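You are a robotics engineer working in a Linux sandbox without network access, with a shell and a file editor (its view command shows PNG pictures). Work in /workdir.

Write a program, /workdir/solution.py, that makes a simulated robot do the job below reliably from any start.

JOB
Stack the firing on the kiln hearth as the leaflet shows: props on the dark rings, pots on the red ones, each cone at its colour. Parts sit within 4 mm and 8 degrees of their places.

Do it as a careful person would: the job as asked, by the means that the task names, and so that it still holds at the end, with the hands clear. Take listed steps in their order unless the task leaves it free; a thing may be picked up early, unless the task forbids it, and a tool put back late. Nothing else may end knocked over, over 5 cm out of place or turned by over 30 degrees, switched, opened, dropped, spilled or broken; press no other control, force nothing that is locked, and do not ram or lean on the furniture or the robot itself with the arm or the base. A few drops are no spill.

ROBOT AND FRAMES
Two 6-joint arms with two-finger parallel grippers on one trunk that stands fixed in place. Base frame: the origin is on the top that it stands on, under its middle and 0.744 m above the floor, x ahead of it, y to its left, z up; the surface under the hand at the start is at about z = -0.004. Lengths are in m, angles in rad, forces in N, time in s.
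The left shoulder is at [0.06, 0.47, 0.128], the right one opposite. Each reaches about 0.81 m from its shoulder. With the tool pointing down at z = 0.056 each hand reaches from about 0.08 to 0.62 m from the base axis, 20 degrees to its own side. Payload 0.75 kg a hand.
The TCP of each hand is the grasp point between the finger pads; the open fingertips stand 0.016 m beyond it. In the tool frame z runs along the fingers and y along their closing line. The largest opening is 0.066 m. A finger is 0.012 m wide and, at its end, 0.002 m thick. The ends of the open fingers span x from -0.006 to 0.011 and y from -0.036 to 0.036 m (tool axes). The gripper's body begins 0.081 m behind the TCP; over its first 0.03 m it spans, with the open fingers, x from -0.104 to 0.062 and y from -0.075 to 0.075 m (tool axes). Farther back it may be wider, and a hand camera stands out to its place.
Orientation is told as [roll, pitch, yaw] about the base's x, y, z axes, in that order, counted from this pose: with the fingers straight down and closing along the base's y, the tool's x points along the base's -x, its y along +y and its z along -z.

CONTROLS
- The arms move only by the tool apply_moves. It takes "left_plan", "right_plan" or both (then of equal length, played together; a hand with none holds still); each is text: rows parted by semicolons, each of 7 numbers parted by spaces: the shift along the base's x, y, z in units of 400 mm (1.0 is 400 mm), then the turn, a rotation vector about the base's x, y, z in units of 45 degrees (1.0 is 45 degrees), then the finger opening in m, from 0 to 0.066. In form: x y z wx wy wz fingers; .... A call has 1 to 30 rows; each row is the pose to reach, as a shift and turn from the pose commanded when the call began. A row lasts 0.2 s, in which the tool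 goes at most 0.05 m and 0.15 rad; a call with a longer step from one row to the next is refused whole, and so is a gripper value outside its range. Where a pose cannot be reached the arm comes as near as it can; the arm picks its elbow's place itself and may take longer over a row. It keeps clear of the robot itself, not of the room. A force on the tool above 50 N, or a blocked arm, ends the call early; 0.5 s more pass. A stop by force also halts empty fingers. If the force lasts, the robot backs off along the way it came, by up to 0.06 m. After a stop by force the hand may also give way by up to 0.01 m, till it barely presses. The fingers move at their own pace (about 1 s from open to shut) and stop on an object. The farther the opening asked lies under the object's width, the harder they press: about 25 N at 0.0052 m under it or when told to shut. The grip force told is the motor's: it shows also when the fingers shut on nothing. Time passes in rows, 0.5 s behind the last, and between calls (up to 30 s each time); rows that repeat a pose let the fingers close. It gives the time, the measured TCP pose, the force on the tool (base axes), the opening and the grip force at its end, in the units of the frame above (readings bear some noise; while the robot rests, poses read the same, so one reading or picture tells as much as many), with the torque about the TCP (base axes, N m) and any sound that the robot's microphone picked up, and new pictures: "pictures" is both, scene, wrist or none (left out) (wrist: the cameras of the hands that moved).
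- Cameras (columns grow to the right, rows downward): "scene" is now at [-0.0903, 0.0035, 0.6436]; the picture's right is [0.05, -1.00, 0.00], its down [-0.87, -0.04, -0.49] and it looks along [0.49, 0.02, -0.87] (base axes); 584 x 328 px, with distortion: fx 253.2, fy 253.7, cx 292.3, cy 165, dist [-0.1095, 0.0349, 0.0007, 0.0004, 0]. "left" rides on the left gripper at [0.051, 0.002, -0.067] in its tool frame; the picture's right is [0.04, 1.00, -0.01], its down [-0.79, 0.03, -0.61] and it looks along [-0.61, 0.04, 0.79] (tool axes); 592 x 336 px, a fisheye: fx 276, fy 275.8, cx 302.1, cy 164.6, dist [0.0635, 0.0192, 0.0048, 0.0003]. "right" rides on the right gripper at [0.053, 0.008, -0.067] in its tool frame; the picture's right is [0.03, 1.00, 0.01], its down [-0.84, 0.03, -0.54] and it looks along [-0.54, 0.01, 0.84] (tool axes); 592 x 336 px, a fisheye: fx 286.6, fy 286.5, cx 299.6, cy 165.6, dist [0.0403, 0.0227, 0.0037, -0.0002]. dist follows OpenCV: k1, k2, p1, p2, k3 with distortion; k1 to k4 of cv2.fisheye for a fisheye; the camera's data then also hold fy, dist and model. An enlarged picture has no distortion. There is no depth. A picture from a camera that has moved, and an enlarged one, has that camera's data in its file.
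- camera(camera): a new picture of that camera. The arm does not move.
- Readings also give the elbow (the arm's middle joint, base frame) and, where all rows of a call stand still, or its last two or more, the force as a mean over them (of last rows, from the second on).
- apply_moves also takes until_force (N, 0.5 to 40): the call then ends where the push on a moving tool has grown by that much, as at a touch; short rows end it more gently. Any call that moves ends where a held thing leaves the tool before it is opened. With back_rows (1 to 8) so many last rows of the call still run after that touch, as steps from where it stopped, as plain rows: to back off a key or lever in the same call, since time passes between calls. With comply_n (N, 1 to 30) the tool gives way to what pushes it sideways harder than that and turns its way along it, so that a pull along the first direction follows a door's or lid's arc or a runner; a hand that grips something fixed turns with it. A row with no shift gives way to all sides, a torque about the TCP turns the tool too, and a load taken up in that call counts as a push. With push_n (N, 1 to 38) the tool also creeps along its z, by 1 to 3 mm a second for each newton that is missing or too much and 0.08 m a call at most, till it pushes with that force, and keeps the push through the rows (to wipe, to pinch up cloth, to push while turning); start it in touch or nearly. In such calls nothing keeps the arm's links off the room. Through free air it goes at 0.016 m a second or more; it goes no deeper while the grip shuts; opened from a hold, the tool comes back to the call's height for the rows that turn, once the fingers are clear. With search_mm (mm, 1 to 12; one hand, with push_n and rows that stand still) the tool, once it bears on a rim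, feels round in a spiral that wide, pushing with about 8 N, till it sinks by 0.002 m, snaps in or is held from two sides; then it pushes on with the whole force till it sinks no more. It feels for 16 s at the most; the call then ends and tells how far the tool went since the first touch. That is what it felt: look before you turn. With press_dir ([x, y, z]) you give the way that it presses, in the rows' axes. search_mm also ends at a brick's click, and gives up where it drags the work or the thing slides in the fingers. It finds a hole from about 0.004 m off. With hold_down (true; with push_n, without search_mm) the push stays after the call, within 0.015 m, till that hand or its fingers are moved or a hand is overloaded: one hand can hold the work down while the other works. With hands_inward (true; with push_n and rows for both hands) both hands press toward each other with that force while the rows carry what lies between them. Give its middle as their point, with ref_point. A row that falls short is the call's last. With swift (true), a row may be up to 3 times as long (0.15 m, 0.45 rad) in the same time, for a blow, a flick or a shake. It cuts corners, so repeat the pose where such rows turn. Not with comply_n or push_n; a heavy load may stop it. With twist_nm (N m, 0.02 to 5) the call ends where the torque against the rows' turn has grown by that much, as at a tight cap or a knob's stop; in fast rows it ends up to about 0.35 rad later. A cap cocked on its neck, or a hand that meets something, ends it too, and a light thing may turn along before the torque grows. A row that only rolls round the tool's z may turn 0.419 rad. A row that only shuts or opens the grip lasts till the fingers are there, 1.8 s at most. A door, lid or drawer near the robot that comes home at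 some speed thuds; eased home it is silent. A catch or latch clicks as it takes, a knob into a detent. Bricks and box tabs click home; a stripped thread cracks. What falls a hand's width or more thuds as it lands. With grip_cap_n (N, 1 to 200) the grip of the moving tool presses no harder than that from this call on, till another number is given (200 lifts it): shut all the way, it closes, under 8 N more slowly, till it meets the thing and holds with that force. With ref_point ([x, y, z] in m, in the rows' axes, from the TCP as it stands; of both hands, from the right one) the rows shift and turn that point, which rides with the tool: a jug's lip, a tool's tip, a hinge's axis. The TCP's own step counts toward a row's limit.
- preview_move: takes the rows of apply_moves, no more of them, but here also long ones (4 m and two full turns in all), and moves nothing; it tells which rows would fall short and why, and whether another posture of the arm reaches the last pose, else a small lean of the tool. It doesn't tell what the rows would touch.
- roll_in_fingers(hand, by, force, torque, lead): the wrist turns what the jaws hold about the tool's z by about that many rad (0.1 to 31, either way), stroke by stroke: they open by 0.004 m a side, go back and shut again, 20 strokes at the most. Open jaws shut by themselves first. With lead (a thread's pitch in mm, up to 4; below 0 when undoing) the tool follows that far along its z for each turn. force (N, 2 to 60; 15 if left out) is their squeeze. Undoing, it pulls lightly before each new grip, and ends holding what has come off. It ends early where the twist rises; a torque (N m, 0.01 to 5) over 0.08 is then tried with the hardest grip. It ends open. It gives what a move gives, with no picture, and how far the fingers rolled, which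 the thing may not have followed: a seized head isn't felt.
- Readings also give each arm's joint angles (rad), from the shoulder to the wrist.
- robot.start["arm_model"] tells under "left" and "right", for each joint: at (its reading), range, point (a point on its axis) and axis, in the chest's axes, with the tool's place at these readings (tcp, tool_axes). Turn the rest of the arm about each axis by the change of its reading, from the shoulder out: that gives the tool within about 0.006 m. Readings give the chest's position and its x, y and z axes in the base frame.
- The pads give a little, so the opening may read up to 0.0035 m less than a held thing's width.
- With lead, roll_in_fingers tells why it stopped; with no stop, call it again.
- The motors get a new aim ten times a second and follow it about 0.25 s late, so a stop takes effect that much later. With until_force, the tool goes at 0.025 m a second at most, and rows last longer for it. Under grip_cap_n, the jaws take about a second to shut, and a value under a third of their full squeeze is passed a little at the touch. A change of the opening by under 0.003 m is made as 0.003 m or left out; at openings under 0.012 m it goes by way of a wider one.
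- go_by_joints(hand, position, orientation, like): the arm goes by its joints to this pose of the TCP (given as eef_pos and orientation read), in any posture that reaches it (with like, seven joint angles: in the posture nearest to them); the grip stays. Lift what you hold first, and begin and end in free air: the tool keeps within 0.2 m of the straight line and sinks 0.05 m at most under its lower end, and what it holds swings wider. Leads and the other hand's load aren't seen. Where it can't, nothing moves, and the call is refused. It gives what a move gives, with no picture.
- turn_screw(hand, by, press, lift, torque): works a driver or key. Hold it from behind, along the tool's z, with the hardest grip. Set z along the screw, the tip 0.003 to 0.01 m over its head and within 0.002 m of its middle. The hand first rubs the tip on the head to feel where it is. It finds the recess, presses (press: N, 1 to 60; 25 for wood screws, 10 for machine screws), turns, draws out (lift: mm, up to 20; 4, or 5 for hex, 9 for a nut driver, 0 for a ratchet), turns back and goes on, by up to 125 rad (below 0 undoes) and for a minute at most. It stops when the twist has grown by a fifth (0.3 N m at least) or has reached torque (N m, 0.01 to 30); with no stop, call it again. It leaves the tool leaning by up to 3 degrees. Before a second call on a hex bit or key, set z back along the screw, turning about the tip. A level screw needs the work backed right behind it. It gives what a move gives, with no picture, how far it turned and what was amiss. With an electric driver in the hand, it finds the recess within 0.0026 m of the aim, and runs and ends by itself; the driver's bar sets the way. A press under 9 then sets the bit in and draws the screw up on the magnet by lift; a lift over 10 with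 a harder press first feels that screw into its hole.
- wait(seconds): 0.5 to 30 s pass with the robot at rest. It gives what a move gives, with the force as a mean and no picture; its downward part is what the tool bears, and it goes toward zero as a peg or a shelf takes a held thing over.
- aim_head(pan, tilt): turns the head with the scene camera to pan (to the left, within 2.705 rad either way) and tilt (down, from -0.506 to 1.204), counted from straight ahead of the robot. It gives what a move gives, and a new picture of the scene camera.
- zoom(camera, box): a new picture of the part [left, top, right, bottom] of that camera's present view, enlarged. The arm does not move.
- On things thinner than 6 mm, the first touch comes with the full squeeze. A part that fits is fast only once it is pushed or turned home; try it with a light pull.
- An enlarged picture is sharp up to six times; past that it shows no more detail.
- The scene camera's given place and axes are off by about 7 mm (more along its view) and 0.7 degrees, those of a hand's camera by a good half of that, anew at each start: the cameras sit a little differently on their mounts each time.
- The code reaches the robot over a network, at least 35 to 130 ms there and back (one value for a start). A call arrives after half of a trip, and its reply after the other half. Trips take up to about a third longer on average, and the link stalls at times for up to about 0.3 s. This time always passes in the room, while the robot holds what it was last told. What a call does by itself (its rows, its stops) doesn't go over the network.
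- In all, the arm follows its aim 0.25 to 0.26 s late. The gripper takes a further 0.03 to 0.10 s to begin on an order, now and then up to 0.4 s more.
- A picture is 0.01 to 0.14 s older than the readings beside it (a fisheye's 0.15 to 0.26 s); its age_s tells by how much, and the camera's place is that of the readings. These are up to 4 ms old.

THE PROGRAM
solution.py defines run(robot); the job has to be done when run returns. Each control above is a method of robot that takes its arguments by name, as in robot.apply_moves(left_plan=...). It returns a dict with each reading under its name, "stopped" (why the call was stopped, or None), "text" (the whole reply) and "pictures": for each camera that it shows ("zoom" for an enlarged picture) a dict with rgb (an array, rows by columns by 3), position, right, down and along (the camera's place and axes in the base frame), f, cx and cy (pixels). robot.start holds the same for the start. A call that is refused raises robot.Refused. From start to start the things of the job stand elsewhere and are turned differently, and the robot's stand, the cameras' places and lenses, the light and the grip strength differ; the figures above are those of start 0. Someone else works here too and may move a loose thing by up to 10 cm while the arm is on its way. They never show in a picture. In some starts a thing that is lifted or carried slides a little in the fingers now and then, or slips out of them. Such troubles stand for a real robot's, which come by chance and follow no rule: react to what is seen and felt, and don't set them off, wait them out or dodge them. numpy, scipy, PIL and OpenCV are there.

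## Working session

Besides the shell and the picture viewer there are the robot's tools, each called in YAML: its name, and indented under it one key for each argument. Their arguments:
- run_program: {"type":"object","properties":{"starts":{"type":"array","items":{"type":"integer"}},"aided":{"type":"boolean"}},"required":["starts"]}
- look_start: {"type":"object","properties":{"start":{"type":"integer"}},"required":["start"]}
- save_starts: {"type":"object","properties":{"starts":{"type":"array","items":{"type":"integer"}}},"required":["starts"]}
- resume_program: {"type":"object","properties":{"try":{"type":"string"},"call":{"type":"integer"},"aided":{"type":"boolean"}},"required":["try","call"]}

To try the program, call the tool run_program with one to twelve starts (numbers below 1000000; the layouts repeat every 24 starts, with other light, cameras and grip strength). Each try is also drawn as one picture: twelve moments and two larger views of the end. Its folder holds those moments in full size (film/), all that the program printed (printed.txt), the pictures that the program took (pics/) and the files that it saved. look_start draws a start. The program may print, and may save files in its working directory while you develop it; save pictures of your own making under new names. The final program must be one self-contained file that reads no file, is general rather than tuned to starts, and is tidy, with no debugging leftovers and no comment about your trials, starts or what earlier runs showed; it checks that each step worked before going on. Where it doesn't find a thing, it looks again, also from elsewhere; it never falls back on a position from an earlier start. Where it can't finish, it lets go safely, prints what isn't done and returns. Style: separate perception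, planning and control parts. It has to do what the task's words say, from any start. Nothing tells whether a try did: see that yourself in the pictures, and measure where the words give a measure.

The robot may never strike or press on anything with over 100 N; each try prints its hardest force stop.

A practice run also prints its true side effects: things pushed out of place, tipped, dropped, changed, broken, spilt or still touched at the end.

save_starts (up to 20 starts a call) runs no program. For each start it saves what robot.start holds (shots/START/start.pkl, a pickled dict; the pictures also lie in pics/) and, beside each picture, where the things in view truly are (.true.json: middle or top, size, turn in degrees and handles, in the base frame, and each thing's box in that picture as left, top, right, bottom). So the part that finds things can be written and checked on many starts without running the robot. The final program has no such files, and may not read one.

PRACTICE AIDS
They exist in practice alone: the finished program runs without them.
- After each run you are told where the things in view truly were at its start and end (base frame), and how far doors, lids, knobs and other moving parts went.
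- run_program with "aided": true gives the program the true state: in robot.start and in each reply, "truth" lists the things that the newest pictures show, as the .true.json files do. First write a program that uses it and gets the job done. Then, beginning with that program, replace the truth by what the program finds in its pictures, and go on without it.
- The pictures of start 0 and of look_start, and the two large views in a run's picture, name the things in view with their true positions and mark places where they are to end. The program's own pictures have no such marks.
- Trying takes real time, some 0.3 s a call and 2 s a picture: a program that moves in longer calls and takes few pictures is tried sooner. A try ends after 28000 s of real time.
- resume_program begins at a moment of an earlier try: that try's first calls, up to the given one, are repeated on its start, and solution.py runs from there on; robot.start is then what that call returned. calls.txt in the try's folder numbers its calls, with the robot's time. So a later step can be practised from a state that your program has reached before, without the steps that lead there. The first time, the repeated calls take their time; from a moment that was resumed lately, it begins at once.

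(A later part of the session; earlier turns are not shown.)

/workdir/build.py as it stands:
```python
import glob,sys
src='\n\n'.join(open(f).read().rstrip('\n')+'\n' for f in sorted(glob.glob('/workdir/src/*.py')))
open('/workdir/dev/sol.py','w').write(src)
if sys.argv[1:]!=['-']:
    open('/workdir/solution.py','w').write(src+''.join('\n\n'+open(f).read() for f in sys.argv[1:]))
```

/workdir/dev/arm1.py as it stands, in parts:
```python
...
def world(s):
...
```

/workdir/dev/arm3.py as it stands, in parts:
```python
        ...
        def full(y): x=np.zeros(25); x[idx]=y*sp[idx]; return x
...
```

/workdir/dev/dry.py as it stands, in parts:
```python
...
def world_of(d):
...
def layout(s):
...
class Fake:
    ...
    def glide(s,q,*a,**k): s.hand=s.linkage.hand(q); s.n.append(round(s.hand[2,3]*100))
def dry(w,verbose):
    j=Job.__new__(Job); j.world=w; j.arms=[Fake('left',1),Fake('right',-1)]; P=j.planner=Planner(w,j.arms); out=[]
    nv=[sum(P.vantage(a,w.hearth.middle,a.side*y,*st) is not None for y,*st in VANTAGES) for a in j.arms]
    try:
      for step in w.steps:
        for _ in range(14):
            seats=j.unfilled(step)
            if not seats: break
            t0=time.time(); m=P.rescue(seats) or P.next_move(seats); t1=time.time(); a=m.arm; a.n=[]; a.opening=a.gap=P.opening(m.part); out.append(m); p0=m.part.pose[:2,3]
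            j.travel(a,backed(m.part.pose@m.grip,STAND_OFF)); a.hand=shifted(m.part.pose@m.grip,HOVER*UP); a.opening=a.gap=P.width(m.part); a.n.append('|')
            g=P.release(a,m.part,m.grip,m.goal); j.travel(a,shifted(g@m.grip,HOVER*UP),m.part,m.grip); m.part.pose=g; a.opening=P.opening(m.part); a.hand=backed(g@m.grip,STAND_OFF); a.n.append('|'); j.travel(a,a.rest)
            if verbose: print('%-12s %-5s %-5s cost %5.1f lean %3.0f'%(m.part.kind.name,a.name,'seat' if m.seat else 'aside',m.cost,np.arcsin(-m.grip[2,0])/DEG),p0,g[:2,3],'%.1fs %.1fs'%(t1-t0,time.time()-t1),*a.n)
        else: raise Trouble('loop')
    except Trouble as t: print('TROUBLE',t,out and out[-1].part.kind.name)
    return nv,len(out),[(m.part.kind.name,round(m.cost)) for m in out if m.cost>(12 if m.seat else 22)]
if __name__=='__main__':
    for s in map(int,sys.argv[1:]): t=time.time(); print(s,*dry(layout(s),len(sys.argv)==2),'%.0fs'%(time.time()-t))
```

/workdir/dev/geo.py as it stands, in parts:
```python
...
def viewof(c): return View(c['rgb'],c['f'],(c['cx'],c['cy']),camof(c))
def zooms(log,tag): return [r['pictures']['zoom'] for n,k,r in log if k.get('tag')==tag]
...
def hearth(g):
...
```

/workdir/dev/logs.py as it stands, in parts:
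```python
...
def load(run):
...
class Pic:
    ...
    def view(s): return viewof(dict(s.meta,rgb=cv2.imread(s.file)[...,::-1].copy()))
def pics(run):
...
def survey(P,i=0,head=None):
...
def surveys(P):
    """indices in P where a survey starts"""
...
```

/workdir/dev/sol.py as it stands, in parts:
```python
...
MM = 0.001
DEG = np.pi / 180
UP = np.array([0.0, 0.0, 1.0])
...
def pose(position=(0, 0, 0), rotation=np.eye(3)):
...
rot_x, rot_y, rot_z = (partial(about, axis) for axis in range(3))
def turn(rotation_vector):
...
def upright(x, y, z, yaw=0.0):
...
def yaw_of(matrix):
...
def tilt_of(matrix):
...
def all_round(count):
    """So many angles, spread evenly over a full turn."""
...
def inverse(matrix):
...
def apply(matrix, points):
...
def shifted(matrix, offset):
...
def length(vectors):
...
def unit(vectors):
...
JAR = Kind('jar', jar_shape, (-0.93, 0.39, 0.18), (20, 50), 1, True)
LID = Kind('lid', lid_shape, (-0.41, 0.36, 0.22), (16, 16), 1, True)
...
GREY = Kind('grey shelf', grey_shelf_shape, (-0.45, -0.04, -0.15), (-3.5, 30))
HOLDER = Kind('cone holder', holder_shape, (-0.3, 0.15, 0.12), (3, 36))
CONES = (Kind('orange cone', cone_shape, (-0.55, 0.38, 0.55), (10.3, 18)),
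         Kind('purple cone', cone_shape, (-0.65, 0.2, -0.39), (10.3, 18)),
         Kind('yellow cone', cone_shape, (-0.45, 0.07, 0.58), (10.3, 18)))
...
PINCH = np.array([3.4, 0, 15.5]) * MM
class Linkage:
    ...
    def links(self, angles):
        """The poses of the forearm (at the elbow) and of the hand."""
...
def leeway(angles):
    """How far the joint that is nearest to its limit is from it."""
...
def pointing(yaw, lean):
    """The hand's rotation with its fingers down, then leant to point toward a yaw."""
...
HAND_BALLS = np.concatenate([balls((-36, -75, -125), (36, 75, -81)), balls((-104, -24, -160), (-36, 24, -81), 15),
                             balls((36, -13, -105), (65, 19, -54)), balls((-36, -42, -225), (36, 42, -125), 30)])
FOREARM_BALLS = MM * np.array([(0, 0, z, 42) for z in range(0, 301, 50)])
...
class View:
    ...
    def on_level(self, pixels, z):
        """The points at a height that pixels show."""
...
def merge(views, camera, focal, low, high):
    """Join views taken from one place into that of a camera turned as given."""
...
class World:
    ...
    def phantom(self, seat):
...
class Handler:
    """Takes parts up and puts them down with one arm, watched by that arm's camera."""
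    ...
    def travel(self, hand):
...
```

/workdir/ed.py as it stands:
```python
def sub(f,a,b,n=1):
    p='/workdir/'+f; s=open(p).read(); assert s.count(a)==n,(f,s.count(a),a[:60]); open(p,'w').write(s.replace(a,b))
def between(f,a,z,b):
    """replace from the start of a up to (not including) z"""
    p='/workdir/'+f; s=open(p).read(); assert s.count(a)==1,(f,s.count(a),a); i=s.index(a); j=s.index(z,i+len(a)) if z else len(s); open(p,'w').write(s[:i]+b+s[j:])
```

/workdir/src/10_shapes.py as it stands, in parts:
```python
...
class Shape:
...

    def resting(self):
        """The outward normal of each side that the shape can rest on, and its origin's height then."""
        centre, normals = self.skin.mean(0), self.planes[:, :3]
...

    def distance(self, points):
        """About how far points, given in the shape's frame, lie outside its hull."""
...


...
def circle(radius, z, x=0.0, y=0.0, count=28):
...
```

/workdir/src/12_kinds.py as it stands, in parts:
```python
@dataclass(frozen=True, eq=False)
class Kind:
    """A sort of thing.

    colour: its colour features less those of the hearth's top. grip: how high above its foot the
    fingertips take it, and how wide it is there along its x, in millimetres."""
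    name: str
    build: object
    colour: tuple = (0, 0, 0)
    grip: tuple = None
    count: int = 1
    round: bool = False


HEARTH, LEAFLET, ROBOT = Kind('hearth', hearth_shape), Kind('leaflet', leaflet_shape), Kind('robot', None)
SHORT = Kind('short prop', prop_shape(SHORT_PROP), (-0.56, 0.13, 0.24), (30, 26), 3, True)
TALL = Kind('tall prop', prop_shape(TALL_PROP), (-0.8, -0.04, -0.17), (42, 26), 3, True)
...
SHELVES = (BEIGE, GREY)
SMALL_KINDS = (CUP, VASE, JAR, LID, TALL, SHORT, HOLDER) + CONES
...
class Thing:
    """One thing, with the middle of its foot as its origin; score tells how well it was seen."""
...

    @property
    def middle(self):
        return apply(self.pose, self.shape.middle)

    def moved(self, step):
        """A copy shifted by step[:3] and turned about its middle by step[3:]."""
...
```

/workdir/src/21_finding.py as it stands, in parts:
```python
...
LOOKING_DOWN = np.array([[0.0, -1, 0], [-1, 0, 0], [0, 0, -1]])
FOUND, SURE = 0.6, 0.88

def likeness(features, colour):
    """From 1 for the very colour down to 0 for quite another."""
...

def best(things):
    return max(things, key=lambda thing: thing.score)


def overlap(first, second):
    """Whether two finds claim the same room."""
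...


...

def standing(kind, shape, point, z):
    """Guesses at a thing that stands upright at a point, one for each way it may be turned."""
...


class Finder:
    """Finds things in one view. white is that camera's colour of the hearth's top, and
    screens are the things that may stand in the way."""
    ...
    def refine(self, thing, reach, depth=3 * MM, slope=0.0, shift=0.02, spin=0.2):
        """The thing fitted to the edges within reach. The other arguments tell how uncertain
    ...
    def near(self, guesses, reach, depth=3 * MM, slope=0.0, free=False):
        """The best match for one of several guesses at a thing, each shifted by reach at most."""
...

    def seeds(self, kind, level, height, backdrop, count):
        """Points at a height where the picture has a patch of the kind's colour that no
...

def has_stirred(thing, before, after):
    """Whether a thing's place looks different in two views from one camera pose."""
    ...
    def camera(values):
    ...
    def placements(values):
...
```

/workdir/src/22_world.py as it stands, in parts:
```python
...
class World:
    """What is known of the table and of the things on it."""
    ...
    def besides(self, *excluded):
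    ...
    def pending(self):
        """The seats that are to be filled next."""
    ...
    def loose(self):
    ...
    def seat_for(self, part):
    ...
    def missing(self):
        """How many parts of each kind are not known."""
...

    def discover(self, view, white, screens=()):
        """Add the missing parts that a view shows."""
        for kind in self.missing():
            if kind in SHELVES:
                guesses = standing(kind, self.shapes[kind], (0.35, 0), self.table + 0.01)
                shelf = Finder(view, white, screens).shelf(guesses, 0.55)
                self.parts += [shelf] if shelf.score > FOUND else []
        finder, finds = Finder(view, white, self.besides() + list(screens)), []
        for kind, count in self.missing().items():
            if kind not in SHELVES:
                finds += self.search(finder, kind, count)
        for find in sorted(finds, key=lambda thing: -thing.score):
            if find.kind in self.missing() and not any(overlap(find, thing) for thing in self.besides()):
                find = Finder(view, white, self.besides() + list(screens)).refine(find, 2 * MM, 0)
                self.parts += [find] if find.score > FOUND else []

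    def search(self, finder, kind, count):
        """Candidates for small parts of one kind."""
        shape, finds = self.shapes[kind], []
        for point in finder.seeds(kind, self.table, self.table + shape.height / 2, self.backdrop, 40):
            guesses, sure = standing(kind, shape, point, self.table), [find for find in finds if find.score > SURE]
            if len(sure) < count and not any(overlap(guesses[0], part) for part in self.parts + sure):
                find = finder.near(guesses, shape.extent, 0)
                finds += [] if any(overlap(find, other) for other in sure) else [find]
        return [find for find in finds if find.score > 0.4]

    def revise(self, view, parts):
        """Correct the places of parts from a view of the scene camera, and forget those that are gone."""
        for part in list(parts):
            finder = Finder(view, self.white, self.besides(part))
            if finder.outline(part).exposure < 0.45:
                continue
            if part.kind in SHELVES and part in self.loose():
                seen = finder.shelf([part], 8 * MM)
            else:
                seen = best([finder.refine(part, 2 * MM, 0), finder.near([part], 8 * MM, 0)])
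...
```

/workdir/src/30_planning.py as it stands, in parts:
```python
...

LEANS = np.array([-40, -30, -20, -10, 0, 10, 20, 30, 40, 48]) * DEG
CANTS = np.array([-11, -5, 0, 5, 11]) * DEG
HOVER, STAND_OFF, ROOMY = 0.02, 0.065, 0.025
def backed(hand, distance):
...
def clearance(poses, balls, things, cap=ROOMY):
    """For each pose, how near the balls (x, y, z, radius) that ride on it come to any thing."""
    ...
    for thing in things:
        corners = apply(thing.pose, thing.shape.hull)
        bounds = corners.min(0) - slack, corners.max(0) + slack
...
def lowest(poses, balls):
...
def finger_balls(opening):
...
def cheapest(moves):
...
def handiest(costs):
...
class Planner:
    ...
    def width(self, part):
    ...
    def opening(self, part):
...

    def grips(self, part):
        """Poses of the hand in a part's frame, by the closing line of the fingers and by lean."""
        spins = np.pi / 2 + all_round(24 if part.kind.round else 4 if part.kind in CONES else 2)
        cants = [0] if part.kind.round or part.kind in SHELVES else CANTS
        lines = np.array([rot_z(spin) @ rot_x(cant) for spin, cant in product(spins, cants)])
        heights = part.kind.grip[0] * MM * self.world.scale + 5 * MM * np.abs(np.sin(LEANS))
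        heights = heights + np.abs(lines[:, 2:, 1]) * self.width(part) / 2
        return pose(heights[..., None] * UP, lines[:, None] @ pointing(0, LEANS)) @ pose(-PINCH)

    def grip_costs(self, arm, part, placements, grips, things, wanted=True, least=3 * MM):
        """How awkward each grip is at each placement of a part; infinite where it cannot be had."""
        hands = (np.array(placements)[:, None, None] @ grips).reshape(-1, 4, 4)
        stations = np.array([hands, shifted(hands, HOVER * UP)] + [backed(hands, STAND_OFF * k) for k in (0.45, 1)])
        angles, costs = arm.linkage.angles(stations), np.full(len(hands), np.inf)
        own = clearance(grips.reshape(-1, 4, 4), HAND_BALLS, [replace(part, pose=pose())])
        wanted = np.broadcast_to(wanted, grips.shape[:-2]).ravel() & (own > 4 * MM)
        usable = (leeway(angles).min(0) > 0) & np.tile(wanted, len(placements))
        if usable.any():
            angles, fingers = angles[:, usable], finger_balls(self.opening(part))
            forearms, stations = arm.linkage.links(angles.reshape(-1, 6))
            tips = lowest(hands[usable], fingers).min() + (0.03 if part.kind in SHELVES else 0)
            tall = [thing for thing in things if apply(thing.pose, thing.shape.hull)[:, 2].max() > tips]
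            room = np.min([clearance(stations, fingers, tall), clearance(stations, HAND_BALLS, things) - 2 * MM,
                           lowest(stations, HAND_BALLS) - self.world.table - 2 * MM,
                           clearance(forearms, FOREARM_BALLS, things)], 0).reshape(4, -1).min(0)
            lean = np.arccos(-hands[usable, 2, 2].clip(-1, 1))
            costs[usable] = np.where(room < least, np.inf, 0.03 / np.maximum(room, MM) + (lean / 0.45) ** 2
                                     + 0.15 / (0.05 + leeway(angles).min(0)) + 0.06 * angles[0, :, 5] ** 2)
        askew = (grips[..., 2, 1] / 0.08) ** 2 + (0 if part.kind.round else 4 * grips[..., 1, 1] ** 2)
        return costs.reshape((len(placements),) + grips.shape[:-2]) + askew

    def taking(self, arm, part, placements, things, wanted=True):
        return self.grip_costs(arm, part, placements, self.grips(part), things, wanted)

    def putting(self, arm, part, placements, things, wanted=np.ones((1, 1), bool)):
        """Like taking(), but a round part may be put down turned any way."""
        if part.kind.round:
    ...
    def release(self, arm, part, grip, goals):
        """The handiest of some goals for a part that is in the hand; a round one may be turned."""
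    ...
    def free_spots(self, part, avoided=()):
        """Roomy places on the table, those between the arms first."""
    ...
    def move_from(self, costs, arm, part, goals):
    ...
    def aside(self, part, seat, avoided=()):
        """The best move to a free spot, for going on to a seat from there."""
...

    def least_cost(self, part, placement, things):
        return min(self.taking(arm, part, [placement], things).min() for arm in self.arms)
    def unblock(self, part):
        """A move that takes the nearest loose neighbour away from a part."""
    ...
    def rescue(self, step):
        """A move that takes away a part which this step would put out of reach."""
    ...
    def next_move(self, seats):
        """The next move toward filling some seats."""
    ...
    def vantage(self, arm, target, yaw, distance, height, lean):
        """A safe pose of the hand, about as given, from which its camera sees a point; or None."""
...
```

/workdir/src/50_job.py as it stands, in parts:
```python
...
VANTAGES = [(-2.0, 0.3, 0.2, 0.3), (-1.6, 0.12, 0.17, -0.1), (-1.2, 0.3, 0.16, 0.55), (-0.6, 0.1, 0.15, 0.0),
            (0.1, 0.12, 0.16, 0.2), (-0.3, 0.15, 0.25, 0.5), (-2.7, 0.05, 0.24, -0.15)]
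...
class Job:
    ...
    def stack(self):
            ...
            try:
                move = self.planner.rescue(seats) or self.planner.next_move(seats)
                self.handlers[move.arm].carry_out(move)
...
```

```bash
cd /workdir && python3 - <<'E'
from ed import *
between('src/10_shapes.py','    def resting(self):','    def distance(','''    def sides(self):
        """The outward normal of each side that the shape can rest on, the likeliest first."""
        centre, normals = self.skin.mean(0), self.planes[:, :3]
        heights = -normals @ centre - self.planes[:, 3]
        order = heights.argsort()
        return normals[order][self.distance(centre + normals * heights[:, None])[order] < 0.5 * MM]

    def resting(self, rotations, point, z):
        """Poses in which the shape, turned as given, has its middle over a point and touches a level."""
        places = point[:2] - (rotations @ self.middle)[:, :2]
        return pose(np.c_[places, z - (rotations[:, 2] @ self.hull.T).min(1)], rotations)

''')
sub('src/12_kinds.py','''    def moved(self, step):''','''    @property
    def fallen(self):
        return tilt_of(self.pose) > 15 * DEG

    def moved(self, step):''')
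sub('src/21_finding.py','''class Finder:
''','''def lying(kind, shape, point, z):
    """Guesses at a thing that has fallen over at a point: a list for each side that it may lie on."""
    downs, guesses = [-UP], []
    for down in shape.sides():
        down = np.array([length(down[:2]), 0, down[2]]) if kind.round else down
        if (np.array(downs) @ down).max() < np.cos(5 * DEG):
            downs.append(down)
            side = rot_y(np.arccos(-down[2])) @ rot_z(-np.arctan2(down[1], down[0]))
            guesses.append([Thing(kind, shape, guess) for guess in shape.resting(rot_z(all_round(24)) @ side, point, z)])
    return guesses


class Finder:
''')
between('src/21_finding.py','    def seeds(self','def has_stirred','''    def seeds(self, kind, floor, height, count):
        """Points at a height above a floor where the picture has a patch of the kind's colour
        that nothing known accounts for."""
        small = cv2.resize(self.view.features, None, fx=0.25, fy=0.25, interpolation=cv2.INTER_AREA) - self.white
        own = likeness(small, kind.colour) * (1 - likeness(small, floor.colour) ** 2)
        pixels = np.dstack(np.mgrid[:own.shape[0], :own.shape[1]][::-1]) * 4 + 1.5
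        places = self.view.on_level(pixels, floor.level + height)
        own *= floor.covers(places) & (apply(self.to_camera, places)[..., 2] > 0)
        for shape, placement in self.screens:
            corners = apply(placement, shape.hull)
            if corners[:, 2].min() > 0.01 and apply(self.view.camera, corners)[:, 2].max() > floor.level + 3 * MM:
                cv2.fillConvexPoly(own, cv2.convexHull(np.int32(self.view.pixels(corners) / 4)), 0)
        size = 6 * MM * self.view.focal / max(self.view.camera[2, 3] - floor.level, 0.1) / 4
        patches = cv2.GaussianBlur(own, (0, 0), size) - cv2.GaussianBlur(own, (0, 0), 5 * size)
        points = []
        while len(points) < count and patches.max() > 0.06:
            v, u = np.unravel_index(patches.argmax(), patches.shape)
            cv2.circle(patches, (int(u), int(v)), int(4 * size) + 1, 0, -1)
            points.append(places[v, u])
        return points


''')
sub('src/21_finding.py','''def standing(kind''','''@dataclass
class Floor:
    """A surface on which parts may rest; covers tells which points lie over it."""
    level: float
    colour: tuple
    covers: object


def top_of(thing):
    def covers(points):
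        return (np.abs(apply(inverse(thing.pose), points)[..., :2]) < thing.shape.half[:2]).all(-1)

    return Floor(apply(thing.pose, thing.shape.hull)[:, 2].max(), thing.kind.colour, covers)


def standing(kind''')
between('src/22_world.py','    def discover(','    def revise(','''    def discover(self, view, white, screens=()):
        """Add the missing parts that a view shows."""
        def finder():
            return Finder(view, white, self.besides() + list(screens))

        for kind in self.missing():
            if kind in SHELVES:
                guesses = standing(kind, self.shapes[kind], (0.35, 0), self.table + 0.01)
                shelf = Finder(view, white, screens).shelf(guesses, 0.55)
                self.parts += [shelf] if shelf.score > FOUND else []
        raised = [top_of(thing) for thing in self.besides() if thing.kind in (HEARTH,) + SHELVES]
        for floor in [Floor(self.table, self.backdrop, on_open_table)] + raised:
            finds = [find for kind, count in self.missing().items() if kind not in SHELVES
                     for find in self.search(finder(), kind, count, floor)]
            for find in sorted(finds, key=lambda thing: -credit(thing)):
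                if find.kind in self.missing() and not any(overlap(find, thing) for thing in self.besides()):
                    find = finder().refine(find, 2 * MM, 0)
                    self.parts += [find] if credit(find) > FOUND else []

    def search(self, finder, kind, count, floor):
        """Candidates for small parts of one kind that stand or lie on a floor."""
        shape, finds = self.shapes[kind], []
        points = finder.seeds(kind, floor, shape.height / 2, 40)
        for index, point in enumerate(points + points[:count + 4]):
            guesses, sure = standing(kind, shape, point, floor.level), [find for find in finds if find.score > SURE]
            if len(sure) >= count or any(overlap(guesses[0], part) for part in self.parts + sure):
                continue
            if index < len(points):
                find = finder.near(guesses, shape.extent, 0)
            else:
                find = best(finder.near(side, shape.extent, MM, 0.03) for side in lying(kind, shape, point, floor.level))
            finds += [] if any(overlap(find, other) for other in sure) else [find]
        return [find for find in finds if credit(find) > 0.4]

''')
sub('src/21_finding.py','''def overlap(first''','''def credit(thing):
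    """A find's score, less something for a fallen one, which had many more ways to fit by chance."""
    return thing.score - 0.12 * thing.fallen


def overlap(first''')
E
python3 build.py - && cd dev && cat > t14.py <<'E'
from logs import *
P=pics('018_start2'); i=[i for i in surveys(P) if P[i].n>390][0]; V=survey(P,i,P[i].snap['head']); w=world_of(P[i].snap); n=len(w.parts); t=time.time(); w.discover(V,w.white); print([(p.kind.name,p.pose[:3,3],tilt_of(p.pose)/DEG,p.score) for p in w.parts[n:]],time.time()-t)
for k in SMALL_KINDS: print(k.name,[round(tilt_of(s[0].pose)/DEG) for s in lying(k,w.shapes[k],np.zeros(3),0)],end='; ')
E
python3 t14.py; cat > t15.py <<'E'
from logs import *
for r in sys.argv[1:]:
    if r.isdigit():
        log=pickle.load(open(f'/workdir/runs/007_start{r}/log.pkl','rb')); V=[viewof(c) for c in zooms(log,'tile')]
        c=V[0].camera[:3,3]; M=merge(V,pose(c,LOOKING_DOWN),750,np.array([c[1]-0.7,c[0]-0.85])/c[2],np.array([c[1]+0.66,c[0]+0.1])/c[2])
    else: M=survey(pics(r))
    t=time.time(); w=World(M); print(r,'missing',[k.name for k in w.missing()],'odd',[(p.kind.name,round(p.score,2),round(tilt_of(p.pose)/DEG)) for p in w.parts if p.fallen or p.score<0.8 or p.pose[2,3]>0.03],'%.0fs'%(time.time()-t))
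E
python3 t15.py 0 1 2 3 4 5 018_start11 > /tmp/o1 & python3 t15.py 6 7 8 9 10 11; wait; cat /tmp/o1
```

```text
[('vase', array([ 0.467, -0.303,  0.017]), np.float64(87.91189278003645), 0.8405796885490417)] 3.93434476852417
cup [180, 88, 73]; vase [89, 103, 180]; jar [180, 90, 70]; lid [138, 180, 90]; tall prop [90, 180, 173]; short prop [90, 180, 173]; cone holder [180, 90, 90, 90, 90]; orange cone [97, 108, 90, 97, 90, 90, 91]; purple cone [97, 108, 90, 97, 90, 90, 91]; yellow cone [97, 108, 90, 97, 90, 90, 91]; 6 missing [] odd [] 23s
7 missing [] odd [('orange cone', 0.77, 0), ('vase', 0.76, 0)] 28s
8 missing [] odd [('cone holder', 0.99, 180)] 21s
9 missing ['grey shelf'] odd [] 16s
10 missing [] odd [] 21s
11 missing [] odd [] 14s
0 missing [] odd [] 15s
1 missing [] odd [('orange cone', 0.8, 0), ('yellow cone', 0.79, 0)] 28s
2 missing [] odd [] 11s
3 missing [] odd [('lid', 0.78, 0)] 37s
4 missing [] odd [] 8s
5 missing [] odd [('yellow cone', 0.76, 0)] 24s
018_start11 missing [] odd [] 9s
```

```bash
cd /workdir && python3 - <<'E'
from ed import *
between('src/22_world.py','    def search(','    def revise(','''    def search(self, finder, kind, count, floor):
        """Candidates for small parts of one kind that stand on a floor, or else lie there."""
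        def stood(point):
            return finder.near(standing(kind, shape, point, floor.level), shape.extent, 0)

        def fallen(point):
            return best(finder.near(side, shape.extent, MM, 0.03) for side in lying(kind, shape, point, floor.level))

        shape, finds = self.shapes[kind], []
        seeds = finder.seeds(kind, floor, shape.height / 2, 40)
        for match, points, enough in ((stood, seeds, SURE), (fallen, seeds[:count + 4], LIKELY)):
            for point in points:
                settled = [find for find in finds if credit(find) > enough]
                spot = Thing(kind, shape, upright(*point[:2], floor.level))
                if len(settled) < count and not any(overlap(spot, part) for part in self.parts + settled):
                    find = match(point)
                    finds += [] if any(overlap(find, other) for other in settled) else [find]
        return [find for find in finds if credit(find) > 0.4]

''')
between('src/21_finding.py','def best(things):','def overlap(first','''def credit(thing):
    """A find's score, less something for a fallen one, which had many more ways to fit by chance."""
    return thing.score - 0.06 * tilt_of(thing.pose) * thing.fallen


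def best(things):
    return max(things, key=credit)


''')
sub('src/21_finding.py','FOUND, SURE = 0.6, 0.88','FOUND, LIKELY, SURE = 0.6, 0.75, 0.88')

sub('src/30_planning.py','LEANS = np.array([-40, -30, -20, -10, 0, 10, 20, 30, 40, 48]) * DEG','''LEANS = np.array([0, 10, 20, 30, 40, 45, 50, 60, 75, 90, 105, 120, 130, 135, 140, 160, 180]) * DEG
LEANS = np.r_[-LEANS[-2:0:-1], LEANS]''')
between('src/30_planning.py','    def grips(self','    def taking(','''    def grips(self, part):
        """Poses of the hand in a part's frame, by the closing line of the fingers and by lean."""
        spins = np.pi / 2 + all_round(24 if part.kind.round else 4 if part.kind in CONES else 2)
        cants = [0] if part.kind.round or part.kind in SHELVES else CANTS
        lines = np.array([rot_z(spin) @ rot_x(cant) for spin, cant in product(spins, cants)])
        heights = part.kind.grip[0] * MM * self.world.scale + 5 * MM * np.abs(np.sin(LEANS) * np.cos(LEANS))
        heights = heights + np.abs(lines[:, 2:, 1]) * self.width(part) / 2
        points = heights[..., None] * UP + 2.5 * MM * np.sin(LEANS)[:, None] * lines[:, None, :, 0]
        return pose(points, lines[:, None] @ pointing(0, LEANS)) @ pose(-PINCH)

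    def grip_costs(self, arm, part, placements, grips, things, wanted=True, least=3 * MM):
        """How awkward each grip is at each placement of a part; infinite where it cannot be had."""
        hands = (np.array(placements)[:, None, None] @ grips).reshape(-1, 4, 4)
        leans, costs = np.arccos(-hands[:, 2, 2].clip(-1, 1)), np.full(len(hands), np.inf)
        wanted = np.tile(np.broadcast_to(wanted, grips.shape[:-2]).ravel(), len(placements))
        fingers, usable = finger_balls(self.opening(part)), np.flatnonzero(wanted & (leans < 61 * DEG))
        tips = lowest(hands[usable], fingers) + (0.03 if part.kind in SHELVES else 0)
        usable = usable[tips > self.world.table + least - 2.5 * MM]
        angles = arm.linkage.angles(np.array([hands[usable], shifted(hands[usable], HOVER * UP)]
                                             + [backed(hands[usable], share * STAND_OFF) for share in (0.45, 1)]))
        reachable = leeway(angles).min(0) > 0
        usable, angles = usable[reachable], angles[:, reachable]
        if len(usable):
            forearms, stations = arm.linkage.links(angles.reshape(-1, 6))
            tall = [thing for thing in things if apply(thing.pose, thing.shape.hull)[:, 2].max() > tips.min()]
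            room = np.min([clearance(stations, fingers, tall), clearance(stations, HAND_BALLS, things) - 2 * MM,
                           lowest(stations, HAND_BALLS) - self.world.table - 2 * MM,
                           clearance(forearms, FOREARM_BALLS, things)], 0).reshape(4, -1).min(0)
            own = clearance(grips.reshape(-1, 4, 4).take(usable, 0, mode='wrap'), HAND_BALLS, [replace(part, pose=pose())])
            costs[usable] = np.where((room < least) | (own < least), np.inf,
                                     0.03 / np.maximum(room, MM) + (leans[usable] / 0.45) ** 2
                                     + 0.15 / (0.05 + leeway(angles).min(0)) + 0.06 * angles[0, :, 5] ** 2)
        askew = (grips[..., 2, 1] / 0.08) ** 2 + (0 if part.kind.round else 4 * grips[..., 1, 1] ** 2)
        return costs.reshape((len(placements),) + grips.shape[:-2]) + askew

''')
sub('src/30_planning.py','''    def least_cost(''','''    def stand_up(self, part):
        """The best move that turns a fallen part toward upright, or else lays it where that can be done."""
        things, tilt = self.world.besides(part), tilt_of(part.pose)
        axis = unit(np.cross(part.pose[:3, 2], UP)) if tilt < 170 * DEG else part.pose[:3, 0]
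        takes, moves = {arm: self.taking(arm, part, [part.pose], things) for arm in self.arms}, []
        for spot in self.free_spots(part):
            laid, turned = (part.shape.resting(rot_z(all_round(18)) @ turn(angle * axis) @ part.pose[:3, :3], spot,
                                               self.world.table) for angle in (0, min(tilt, 95 * DEG)))
            puts = {arm: self.taking(arm, part, turned, things) for arm in self.arms}
            lays = {arm: self.taking(arm, part, laid, things) for arm in self.arms}
            onward = np.min([(lays[arm] + puts[arm].min(0)).min((1, 2), keepdims=True) for arm in self.arms], 0)
            for arm, take in takes.items():
                moves += [self.move_from(take + puts[arm], arm, part, turned),
                          self.move_from(take + lays[arm] + onward + 2, arm, part, laid)]
        return cheapest(moves)

    def tidy(self):
        """A move that deals with a part which has fallen over, or onto something; or None."""
        for part in self.world.parts:
            perched = part in self.world.loose() and part.pose[2, 3] > self.world.table + 5 * MM
            if part.kind not in SHELVES and (part.fallen or perched):
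                move = self.stand_up(part) if part.fallen else self.aside(part, self.world.seat_for(part))
                move = move if np.isfinite(move.cost) else self.unblock(part)
                if np.isfinite(move.cost):
                    return move
        return None

    def least_cost(''')
sub('src/50_job.py','move = self.planner.rescue(seats)','move = self.planner.tidy() or self.planner.rescue(seats)')
between('dev/dry.py','def dry(w,verbose):',"if __name__",'''def dry(w,verbose,most=60):
    arms=[Fake('left',1),Fake('right',-1)]; P=Planner(w,arms); H={a:Handler(a,w,P) for a in arms}; out=[]
    nv=[sum(P.vantage(a,w.hearth.middle,a.side*y,*st) is not None for y,*st in VANTAGES) for a in arms]
    try:
        for _ in range(most):
            seats=w.pending()
            if not seats: break
            t0=time.time(); m=P.tidy() or P.rescue(seats) or P.next_move(seats); t1=time.time(); a=m.arm; j=H[a]; a.n=[]; a.opening=a.gap=P.opening(m.part); out.append(m); p0=m.part.pose[:2,3]
            j.travel(backed(m.part.pose@m.grip,STAND_OFF)); a.hand=shifted(m.part.pose@m.grip,HOVER*UP); a.opening=a.gap=P.width(m.part); a.n.append('|'); j.part,j.grip=m.part,m.grip
            g=P.release(a,m.part,m.grip,[m.goal]); j.travel(shifted(g@m.grip,HOVER*UP)); j.part=None; m.part.pose=g; a.opening=P.opening(m.part); a.hand=backed(g@m.grip,STAND_OFF); a.n.append('|'); j.travel(a.rest)
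            if verbose: print('%-12s %-5s %-5s cost %5.1f lean %3.0f'%(m.part.kind.name,a.name,'seat' if m.seat else 'aside',m.cost,np.arctan2(-m.grip[2,0],-m.grip[2,2])/DEG),p0,g[:2,3],'tilt %.0f'%(tilt_of(g)/DEG),'%.1fs %.1fs'%(t1-t0,time.time()-t1),*a.n)
    except Trouble as t: print('TROUBLE',t,out and out[-1].part.kind.name)
    return nv,len(out),[(m.part.kind.name,round(m.cost)) for m in out if m.cost>(12 if m.seat else 22)]
''')
E
python3 build.py - && cd dev && cat >> t14.py <<'E'
print(); dry(w,True,3)
E
python3 t14.py; python3 dry.py 0 1 2 3 4 5 > /tmp/o1 & python3 dry.py 6 7 8 10 11; wait; cat /tmp/o1
```

```text
[('vase', array([ 0.467, -0.303,  0.017]), np.float64(87.91189278003645), 0.8405796885490417)] 1.278343915939331
cup [180, 88, 73]; vase [89, 103, 180]; jar [180, 90, 70]; lid [138, 180, 90]; tall prop [90, 180, 173]; short prop [90, 180, 173]; cone holder [180, 90, 90, 90, 90]; orange cone [97, 108, 90, 97, 90, 90, 91]; purple cone [97, 108, 90, 97, 90, 90, 91]; yellow cone [97, 108, 90, 97, 90, 90, 91]; 
vase         right aside cost  14.9 lean  90 [ 0.467 -0.303] [0.115 0.037] tilt 88 27.3s 1.4s 10 | 21 29 5 | 16 28
vase         left  aside cost   9.6 lean -40 [0.115 0.037] [0.03  0.135] tilt 0 29.1s 0.2s 10 7 | 15 8 5 | 14 28
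vase         left  seat  cost   4.7 lean   0 [0.03  0.135] [0.382 0.088] tilt 0 1.0s 0.3s 10 | 22 19 16 | 28
6 [7, 7] 24 [] 74s
7 [6, 7] 60 [('cone holder', 55), ('cone holder', 53), ('cone holder', 53), ('cone holder', 53), ('cone holder', 53), ('cone holder', 53), ('cone holder', 53), ('cone holder', 53), ('cone holder', 53), ('cone holder', 53), ('cone holder', 53), ('cone holder', 53), ('cone holder', 53), ('cone holder', 53), ('cone holder', 53), ('cone holder', 53), ('cone holder', 53), ('cone holder', 53), ('cone holder', 53), ('cone holder', 53), ('cone holder', 53), ('cone holder', 53), ('cone holder', 53), ('cone holder', 53), ('cone holder', 53), ('cone holder', 53), ('cone holder', 53), ('cone holder', 53), ('cone holder', 53), ('cone holder', 53), ('cone holder', 53), ('cone holder', 53), ('cone holder', 53), ('cone holder', 53), ('cone holder', 53), ('cone holder', 53), ('cone holder', 53), ('cone holder', 53), ('cone holder', 53), ('cone holder', 53), ('cone holder', 53), ('cone holder', 53), ('cone holder', 53), ('cone holder', 53), ('cone holder', 53)] 115s
8 [7, 7] 60 [('cone holder', 53), ('cone holder', 53), ('cone holder', 53), ('cone holder', 53), ('cone holder', 53), ('cone holder', 53), ('cone holder', 53), ('cone holder', 53), ('cone holder', 53), ('cone holder', 53), ('cone holder', 53), ('cone holder', 53), ('cone holder', 53), ('cone holder', 53), ('cone holder', 53), ('cone holder', 53), ('cone holder', 53), ('cone holder', 53), ('cone holder', 53), ('cone holder', 53), ('cone holder', 53), ('cone holder', 53), ('cone holder', 53), ('cone holder', 53), ('cone holder', 53), ('cone holder', 53), ('cone holder', 53), ('cone holder', 53), ('cone holder', 53), ('cone holder', 53), ('cone holder', 53), ('cone holder', 53), ('cone holder', 53), ('cone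 holder', 53), ('cone holder', 53), ('cone holder', 53), ('cone holder', 53), ('cone holder', 53), ('cone holder', 53), ('cone holder', 53), ('cone holder', 53), ('cone holder', 53), ('cone holder', 53), ('cone holder', 53)] 176s
10 [6, 7] 22 [] 69s
TROUBLE no short prop is to be found short prop
11 [7, 7] 2 [] 7s
Still running in the background as job /tmp/bash_jobs.1000/05f51d40282d (pid 4559).
```

```bash
cd /workdir/dev && kill -- -$(cat /tmp/bash_jobs.1000/05f51d40282d/pid); cut -c1-200 /tmp/o1; sed -i 's/if m.cost>(12 if m.seat else 22)\]/if m.cost>(12 if m.seat else 22)][:5]/; s/most=60/most=34/' dry.py; cat > t16.py <<'E'
from logs import *
for s in (0,1,2,3,4,5,6,7,8,10,11):
    w=layout(s); arms=[Fake('left',1),Fake('right',-1)]; P=Planner(w,arms); w.parts=[]; out=[]
    for seat in w.seats:
        p=w.phantom(seat); c=[P.taking(a,p,[p.pose],w.besides()).min() for a in arms]; w.parts.append(p)
        if seat.kind in (GREY,JAR,HOLDER,LID)+CONES: out.append('%s %.0f/%.0f'%(seat.kind.name[:6],*c))
    print(s,w.hearth.pose[:2,3],round(yaw_of(w.hearth.pose)/DEG),'%.2f'%w.scale,*out)
E
python3 t16.py
```

```text
0 [0.35  0.065] -88 0.94 grey s 2/5 jar 2/2 cone h inf/inf lid 2/2 orange 2/18 purple 3/19 yellow 3/19
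1 [0.344 0.025] -92 1.06 grey s 2/4 jar 3/2 cone h 10/inf lid 3/2 orange 2/10 purple 2/17 yellow 2/17
2 [0.382 0.023] -93 1.05 grey s 3/4 jar 3/2 cone h 10/inf lid 4/2 orange 2/14 purple 3/17 yellow 2/17
3 [ 0.382 -0.004] -96 0.90 grey s 3/3 jar 3/2 cone h inf/inf lid 4/2 orange 2/10 purple 3/10 yellow 3/10
4 [0.34  0.086] -95 0.96 grey s 2/inf jar 2/2 cone h inf/inf lid 2/2 orange 2/inf purple 3/20 yellow 3/19
5 [0.352 0.031] -90 0.93 grey s 2/4 jar 3/2 cone h inf/inf lid 3/2 orange 2/11 purple 3/14 yellow 3/13
6 [0.367 0.105] -94 1.05 grey s 2/inf jar 2/3 cone h 10/inf lid 2/3 orange 2/inf purple 2/inf yellow 2/inf
7 [0.35  0.124] -76 0.92 grey s 2/7 jar 2/3 cone h inf/inf lid 2/3 orange 2/inf purple 3/inf yellow 3/23
8 [ 0.373 -0.062] -89 0.94 grey s 5/2 jar 5/2 cone h inf/inf lid 5/2 orange 3/4 purple 4/5 yellow 3/4
10 [0.363 0.106] -85 1.03 grey s 2/8 jar 2/3 cone h 10/inf lid 2/3 orange 2/inf purple 2/inf yellow 2/inf
11 [0.346 0.033] -93 0.94 grey s 2/4 jar 2/2 cone h inf/inf lid 3/2 orange 2/10 purple 3/19 yellow 3/19
```

```bash
cd /workdir && python3 - <<'E'
from ed import *
between('src/30_planning.py','    def grip_costs(self','    def taking(','''    def room(self, arm, part, angles, things):
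        """How near the arm comes to anything, with its fingers open to take a part."""
        forearms, hands = arm.linkage.links(angles)
        level = (hands @ pose(PINCH))[:, 2, 3].min() + (0.03 if part.kind in SHELVES else -2 * MM)
        tall = [thing for thing in things if thing.corners[:, 2].max() > level]
        return np.min([clearance(hands, finger_balls(self.opening(part)), tall),
                       clearance(hands, HAND_BALLS, things) - 2 * MM,
                       lowest(hands, HAND_BALLS) - self.world.table - 2 * MM,
                       clearance(forearms, FOREARM_BALLS, things)], 0)

    def grip_costs(self, arm, part, placements, grips, things, wanted=True, least=3 * MM):
        """How awkward each grip is at each placement of a part; infinite where it cannot be had."""
        hands = (np.array(placements)[:, None, None] @ grips).reshape(-1, 4, 4)
        leans, costs = np.arccos(-hands[:, 2, 2].clip(-1, 1)), np.full(len(hands), np.inf)
        wanted = np.tile(np.broadcast_to(wanted, grips.shape[:-2]).ravel(), len(placements))
        usable = np.flatnonzero(wanted & (leans < STEEPEST))
        if part.kind not in SHELVES:
            foot = apply(placements[0], part.shape.hull)[:, 2].min()
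            usable = usable[lowest(hands[usable], finger_balls(self.opening(part))) > foot + least - 2.5 * MM]
        angles = arm.linkage.angles(np.array([hands[usable], shifted(hands[usable], HOVER * UP)]
                                             + [backed(hands[usable], share * STAND_OFF) for share in (0.45, 1)]))
        reachable = leeway(angles).min(0) > 0
        usable, angles = usable[reachable], angles[:, reachable]
        if len(usable):
            room = self.room(arm, part, angles.reshape(-1, 6), things).reshape(4, -1).min(0)
            costs[usable] = np.where(room < least, np.inf, 0.03 / np.maximum(room, MM) + (leans[usable] / 0.45) ** 2
                                     + 0.15 / (0.05 + leeway(angles).min(0)) + 0.06 * angles[0, :, 5] ** 2)
        askew = (grips[..., 2, 1] / 0.08) ** 2 + (0 if part.kind.round else 4 * grips[..., 1, 1] ** 2)
        return costs.reshape((len(placements),) + grips.shape[:-2]) + askew

''')
sub('src/30_planning.py','''        return self.grip_costs(arm, part, placements, self.grips(part), things, wanted)
''','''        grips = self.grips(part)
        if part.kind in SHELVES + (HOLDER,):
            own = clearance(grips.reshape(-1, 4, 4), HAND_BALLS, [replace(part, pose=pose())])
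            wanted = wanted & (own > 4 * MM).reshape(grips.shape[:2])
        return self.grip_costs(arm, part, placements, grips, things, wanted)
''')
sub('src/30_planning.py','CANTS = ','STEEPEST = 56 * DEG\nCANTS = ')
sub('src/12_kinds.py','''    @property
    def fallen(self):''','''    @property
    def corners(self):
        return apply(self.pose, self.shape.hull)

    @property
    def fallen(self):''')
sub('src/30_planning.py','corners = apply(thing.pose, thing.shape.hull)','corners = thing.corners')
sub('src/21_finding.py','apply(thing.pose, thing.shape.hull)','thing.corners')
sub('src/45_handling.py','apply(thing.pose, thing.shape.hull)','thing.corners')
between('src/30_planning.py','        takes, moves = {arm: self.taking(arm, part, [part.pose], things) for arm in self.arms}, []','    def tidy(','''        takes, moves = {arm: self.taking(arm, part, [part.pose], things) for arm in self.arms}, []
        rises = (part.pose @ self.grips(part))[..., 2, :]
        level = (np.abs(rises[..., 1]) < 0.3) & (rises[..., 2] < -np.cos(STEEPEST))
        for spot in self.free_spots(part)[:6]:
            laid, turned = (part.shape.resting(rot_z(all_round(12)) @ turn(angle * axis) @ part.pose[:3, :3], spot,
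                                               self.world.table) for angle in (0, min(tilt, 95 * DEG)))
            puts = {arm: self.taking(arm, part, turned, things, level) for arm in self.arms}
            onward = [(self.taking(arm, part, laid, things, np.isfinite(put).any(0)) + put.min(0)).min((1, 2), keepdims=True)
                      for arm, put in puts.items()]
            for arm, take in takes.items():
                lay = self.taking(arm, part, laid, things, handiest(take))
                moves += [self.move_from(take + puts[arm], arm, part, turned),
                          self.move_from(take + lay + np.min(onward, 0) + 2, arm, part, laid)]
        return cheapest(moves)

''')
E
python3 build.py - && cd dev && rm world11.pkl world9.pkl; python3 t14.py | tail -3; python3 t16.py
```

```text
vase         right aside cost  14.9 lean  90 [ 0.467 -0.303] [0.115 0.037] tilt 88 1.0s 1.4s 10 | 21 29 5 | 16 28
vase         left  aside cost   9.7 lean -40 [0.115 0.037] [0.21  0.135] tilt 0 1.4s 0.4s 10 7 | 21 15 5 | 11 28
vase         left  seat  cost   4.6 lean   0 [0.21  0.135] [0.382 0.088] tilt 0 1.0s 0.6s 13 10 | 30 22 16 | 28
0 [0.35  0.065] -88 0.94 grey s 2/5 jar 2/2 cone h 2/inf lid 2/2 orange 2/18 purple 3/19 yellow 3/19
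1 [0.344 0.025] -92 1.06 grey s 2/4 jar 3/2 cone h 2/inf lid 3/2 orange 2/10 purple 2/17 yellow 2/17
2 [0.382 0.023] -93 1.05 grey s 3/4 jar 3/2 cone h 2/inf lid 4/2 orange 2/14 purple 3/17 yellow 2/17
3 [ 0.382 -0.004] -96 0.90 grey s 3/3 jar 3/2 cone h 2/inf lid 4/2 orange 2/10 purple 3/13 yellow 3/12
4 [0.34  0.086] -95 0.96 grey s 2/inf jar 2/2 cone h 2/inf lid 2/2 orange 2/inf purple 3/20 yellow 3/19
5 [0.352 0.031] -90 0.93 grey s 2/4 jar 3/2 cone h 2/inf lid 3/2 orange 2/11 purple 3/19 yellow 3/13
6 [0.367 0.105] -94 1.05 grey s 2/inf jar 2/3 cone h 2/inf lid 2/3 orange 2/inf purple 2/inf yellow 2/inf
7 [0.35  0.124] -76 0.92 grey s 2/7 jar 2/3 cone h 2/inf lid 2/3 orange 2/inf purple 3/inf yellow 3/23
8 [ 0.373 -0.062] -89 0.94 grey s 5/2 jar 5/2 cone h 3/3 lid 5/2 orange 3/4 purple 4/5 yellow 3/4
10 [0.363 0.106] -85 1.03 grey s 2/inf jar 2/3 cone h 2/inf lid 2/3 orange 2/inf purple 2/inf yellow 2/inf
11 missing []
11 [0.346 0.033] -93 0.94 grey s 2/4 jar 2/2 cone h 2/inf lid 3/2 orange 2/10 purple 3/19 yellow 3/19rm: cannot remove 'world9.pkl': No such file or directory
```

```bash
cd /workdir && cat > dev/putstat.py <<'E'
import sys,numpy as np,collections
np.set_printoptions(precision=2,suppress=True)
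D=collections.defaultdict(list)
for r in sys.argv[1:]:
    for l in open(r+'/notes.txt'):
        if '] PUT' in l:
            w=l.split('] PUT')[1].split()
            if w[1]=='1': D[w[0]].append([float(v) for v in w[2:]])
for k,v in D.items():
    v=np.array(v); rel,aim,seen=v[:,:2],v[:,3:5],v[:,6:8]; n=lambda a:np.linalg.norm(a,axis=1); f=lambda a:'%.2f/%.2f'%(np.sqrt((n(a)**2).mean()),n(a).max())
    print('%-7s n%3d'%(k,len(v)),'seen',f(seen),'without base corr',f(seen-aim),'half',f(seen-aim/2),'steer',f(rel-aim),'seen-rel',f(seen-rel),'aim',f(aim),'dz %.1f+-%.1f'%((v[:,2]-v[:,5]).mean(),(v[:,2]-v[:,5]).std()))
E
python3 dev/putstat.py runs/017_* runs/018_start{2,3,4,9}
```

```text
prop    n 24 seen 1.09/2.43 without base corr 1.61/2.96 half 1.30/2.69 steer 0.72/1.71 seen-rel 1.41/1.95 aim 0.91/1.50 dz 0.4+-0.6
cup     n 16 seen 1.06/1.70 without base corr 1.19/1.57 half 1.11/1.59 steer 0.80/1.36 seen-rel 1.02/2.02 aim 0.38/0.85 dz 0.5+-0.7
shelf   n  7 seen 1.27/2.13 without base corr 1.42/2.13 half 1.34/2.13 steer 0.74/1.47 seen-rel 1.15/1.50 aim 0.30/0.49 dz 0.7+-1.0
vase    n  7 seen 1.59/2.56 without base corr 1.62/2.65 half 1.55/2.35 steer 0.78/1.13 seen-rel 1.40/1.88 aim 0.79/1.38 dz 0.2+-0.9
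jar     n  3 seen 0.82/1.03 without base corr 1.29/1.53 half 0.91/1.06 steer 0.38/0.59 seen-rel 1.28/1.56 aim 1.16/1.38 dz 0.3+-1.2
holder  n  3 seen 1.69/1.87 without base corr 1.76/2.01 half 1.72/1.94 steer 0.94/1.00 seen-rel 0.99/1.31 aim 0.34/0.46 dz 0.5+-0.2
lid     n  3 seen 0.75/0.93 without base corr 0.97/1.17 half 0.65/0.85 steer 0.57/0.74 seen-rel 1.24/1.43 aim 1.15/1.45 dz 0.9+-0.9
cone    n  9 seen 0.77/1.57 without base corr 1.37/2.84 half 1.04/2.21 steer 0.58/0.92 seen-rel 1.21/2.46 aim 0.81/1.27 dz 0.5+-0.7
```

```bash
cd /workdir/dev && python3 - <<'E'
from logs import *
import collections
L=load('017_start0'); C=collections.Counter(); ex={}
for n,name,k,r,s in L:
    for t in r.get('truth') or []:
        C[t.get('name')]+=1; ex[t.get('name')]=t
print(C)
for k in ex:
    if not any(x in k for x in ('prop','cup','vase','cone')): print(str(ex[k])[:330])
E
```

```text
Counter({'tasting cup': 3284, 'short prop': 2463, 'tall prop': 2463, 'bud vase': 1642, 'beige kiln shelf': 821, 'grey kiln shelf': 821, 'salt jar': 821, 'salt jar lid': 821})
{'name': 'beige kiln shelf', 'centre': [0.367, 0.069, 0.092], 'size': [0.234, 0.122, 0.009], 'yaw': -89.0, 'tilt': 0, 'foot_top_z': [0.087, 0.096]}
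{'name': 'grey kiln shelf', 'centre': [0.367, 0.069, 0.165], 'size': [0.234, 0.122, 0.009], 'yaw': -89.0, 'tilt': 0, 'foot_top_z': [0.16, 0.169]}
{'name': 'salt jar', 'centre': [0.37, -0.004, 0.188], 'size': [0.049, 0.046, 0.037], 'yaw': -173.0, 'tilt': 0, 'foot_top_z': [0.169, 0.206]}
{'name': 'salt jar lid', 'centre': [0.369, -0.004, 0.213], 'size': [0.049, 0.049, 0.026], 'yaw': 141.0, 'tilt': 0, 'foot_top_z': [0.199, 0.226]}
```

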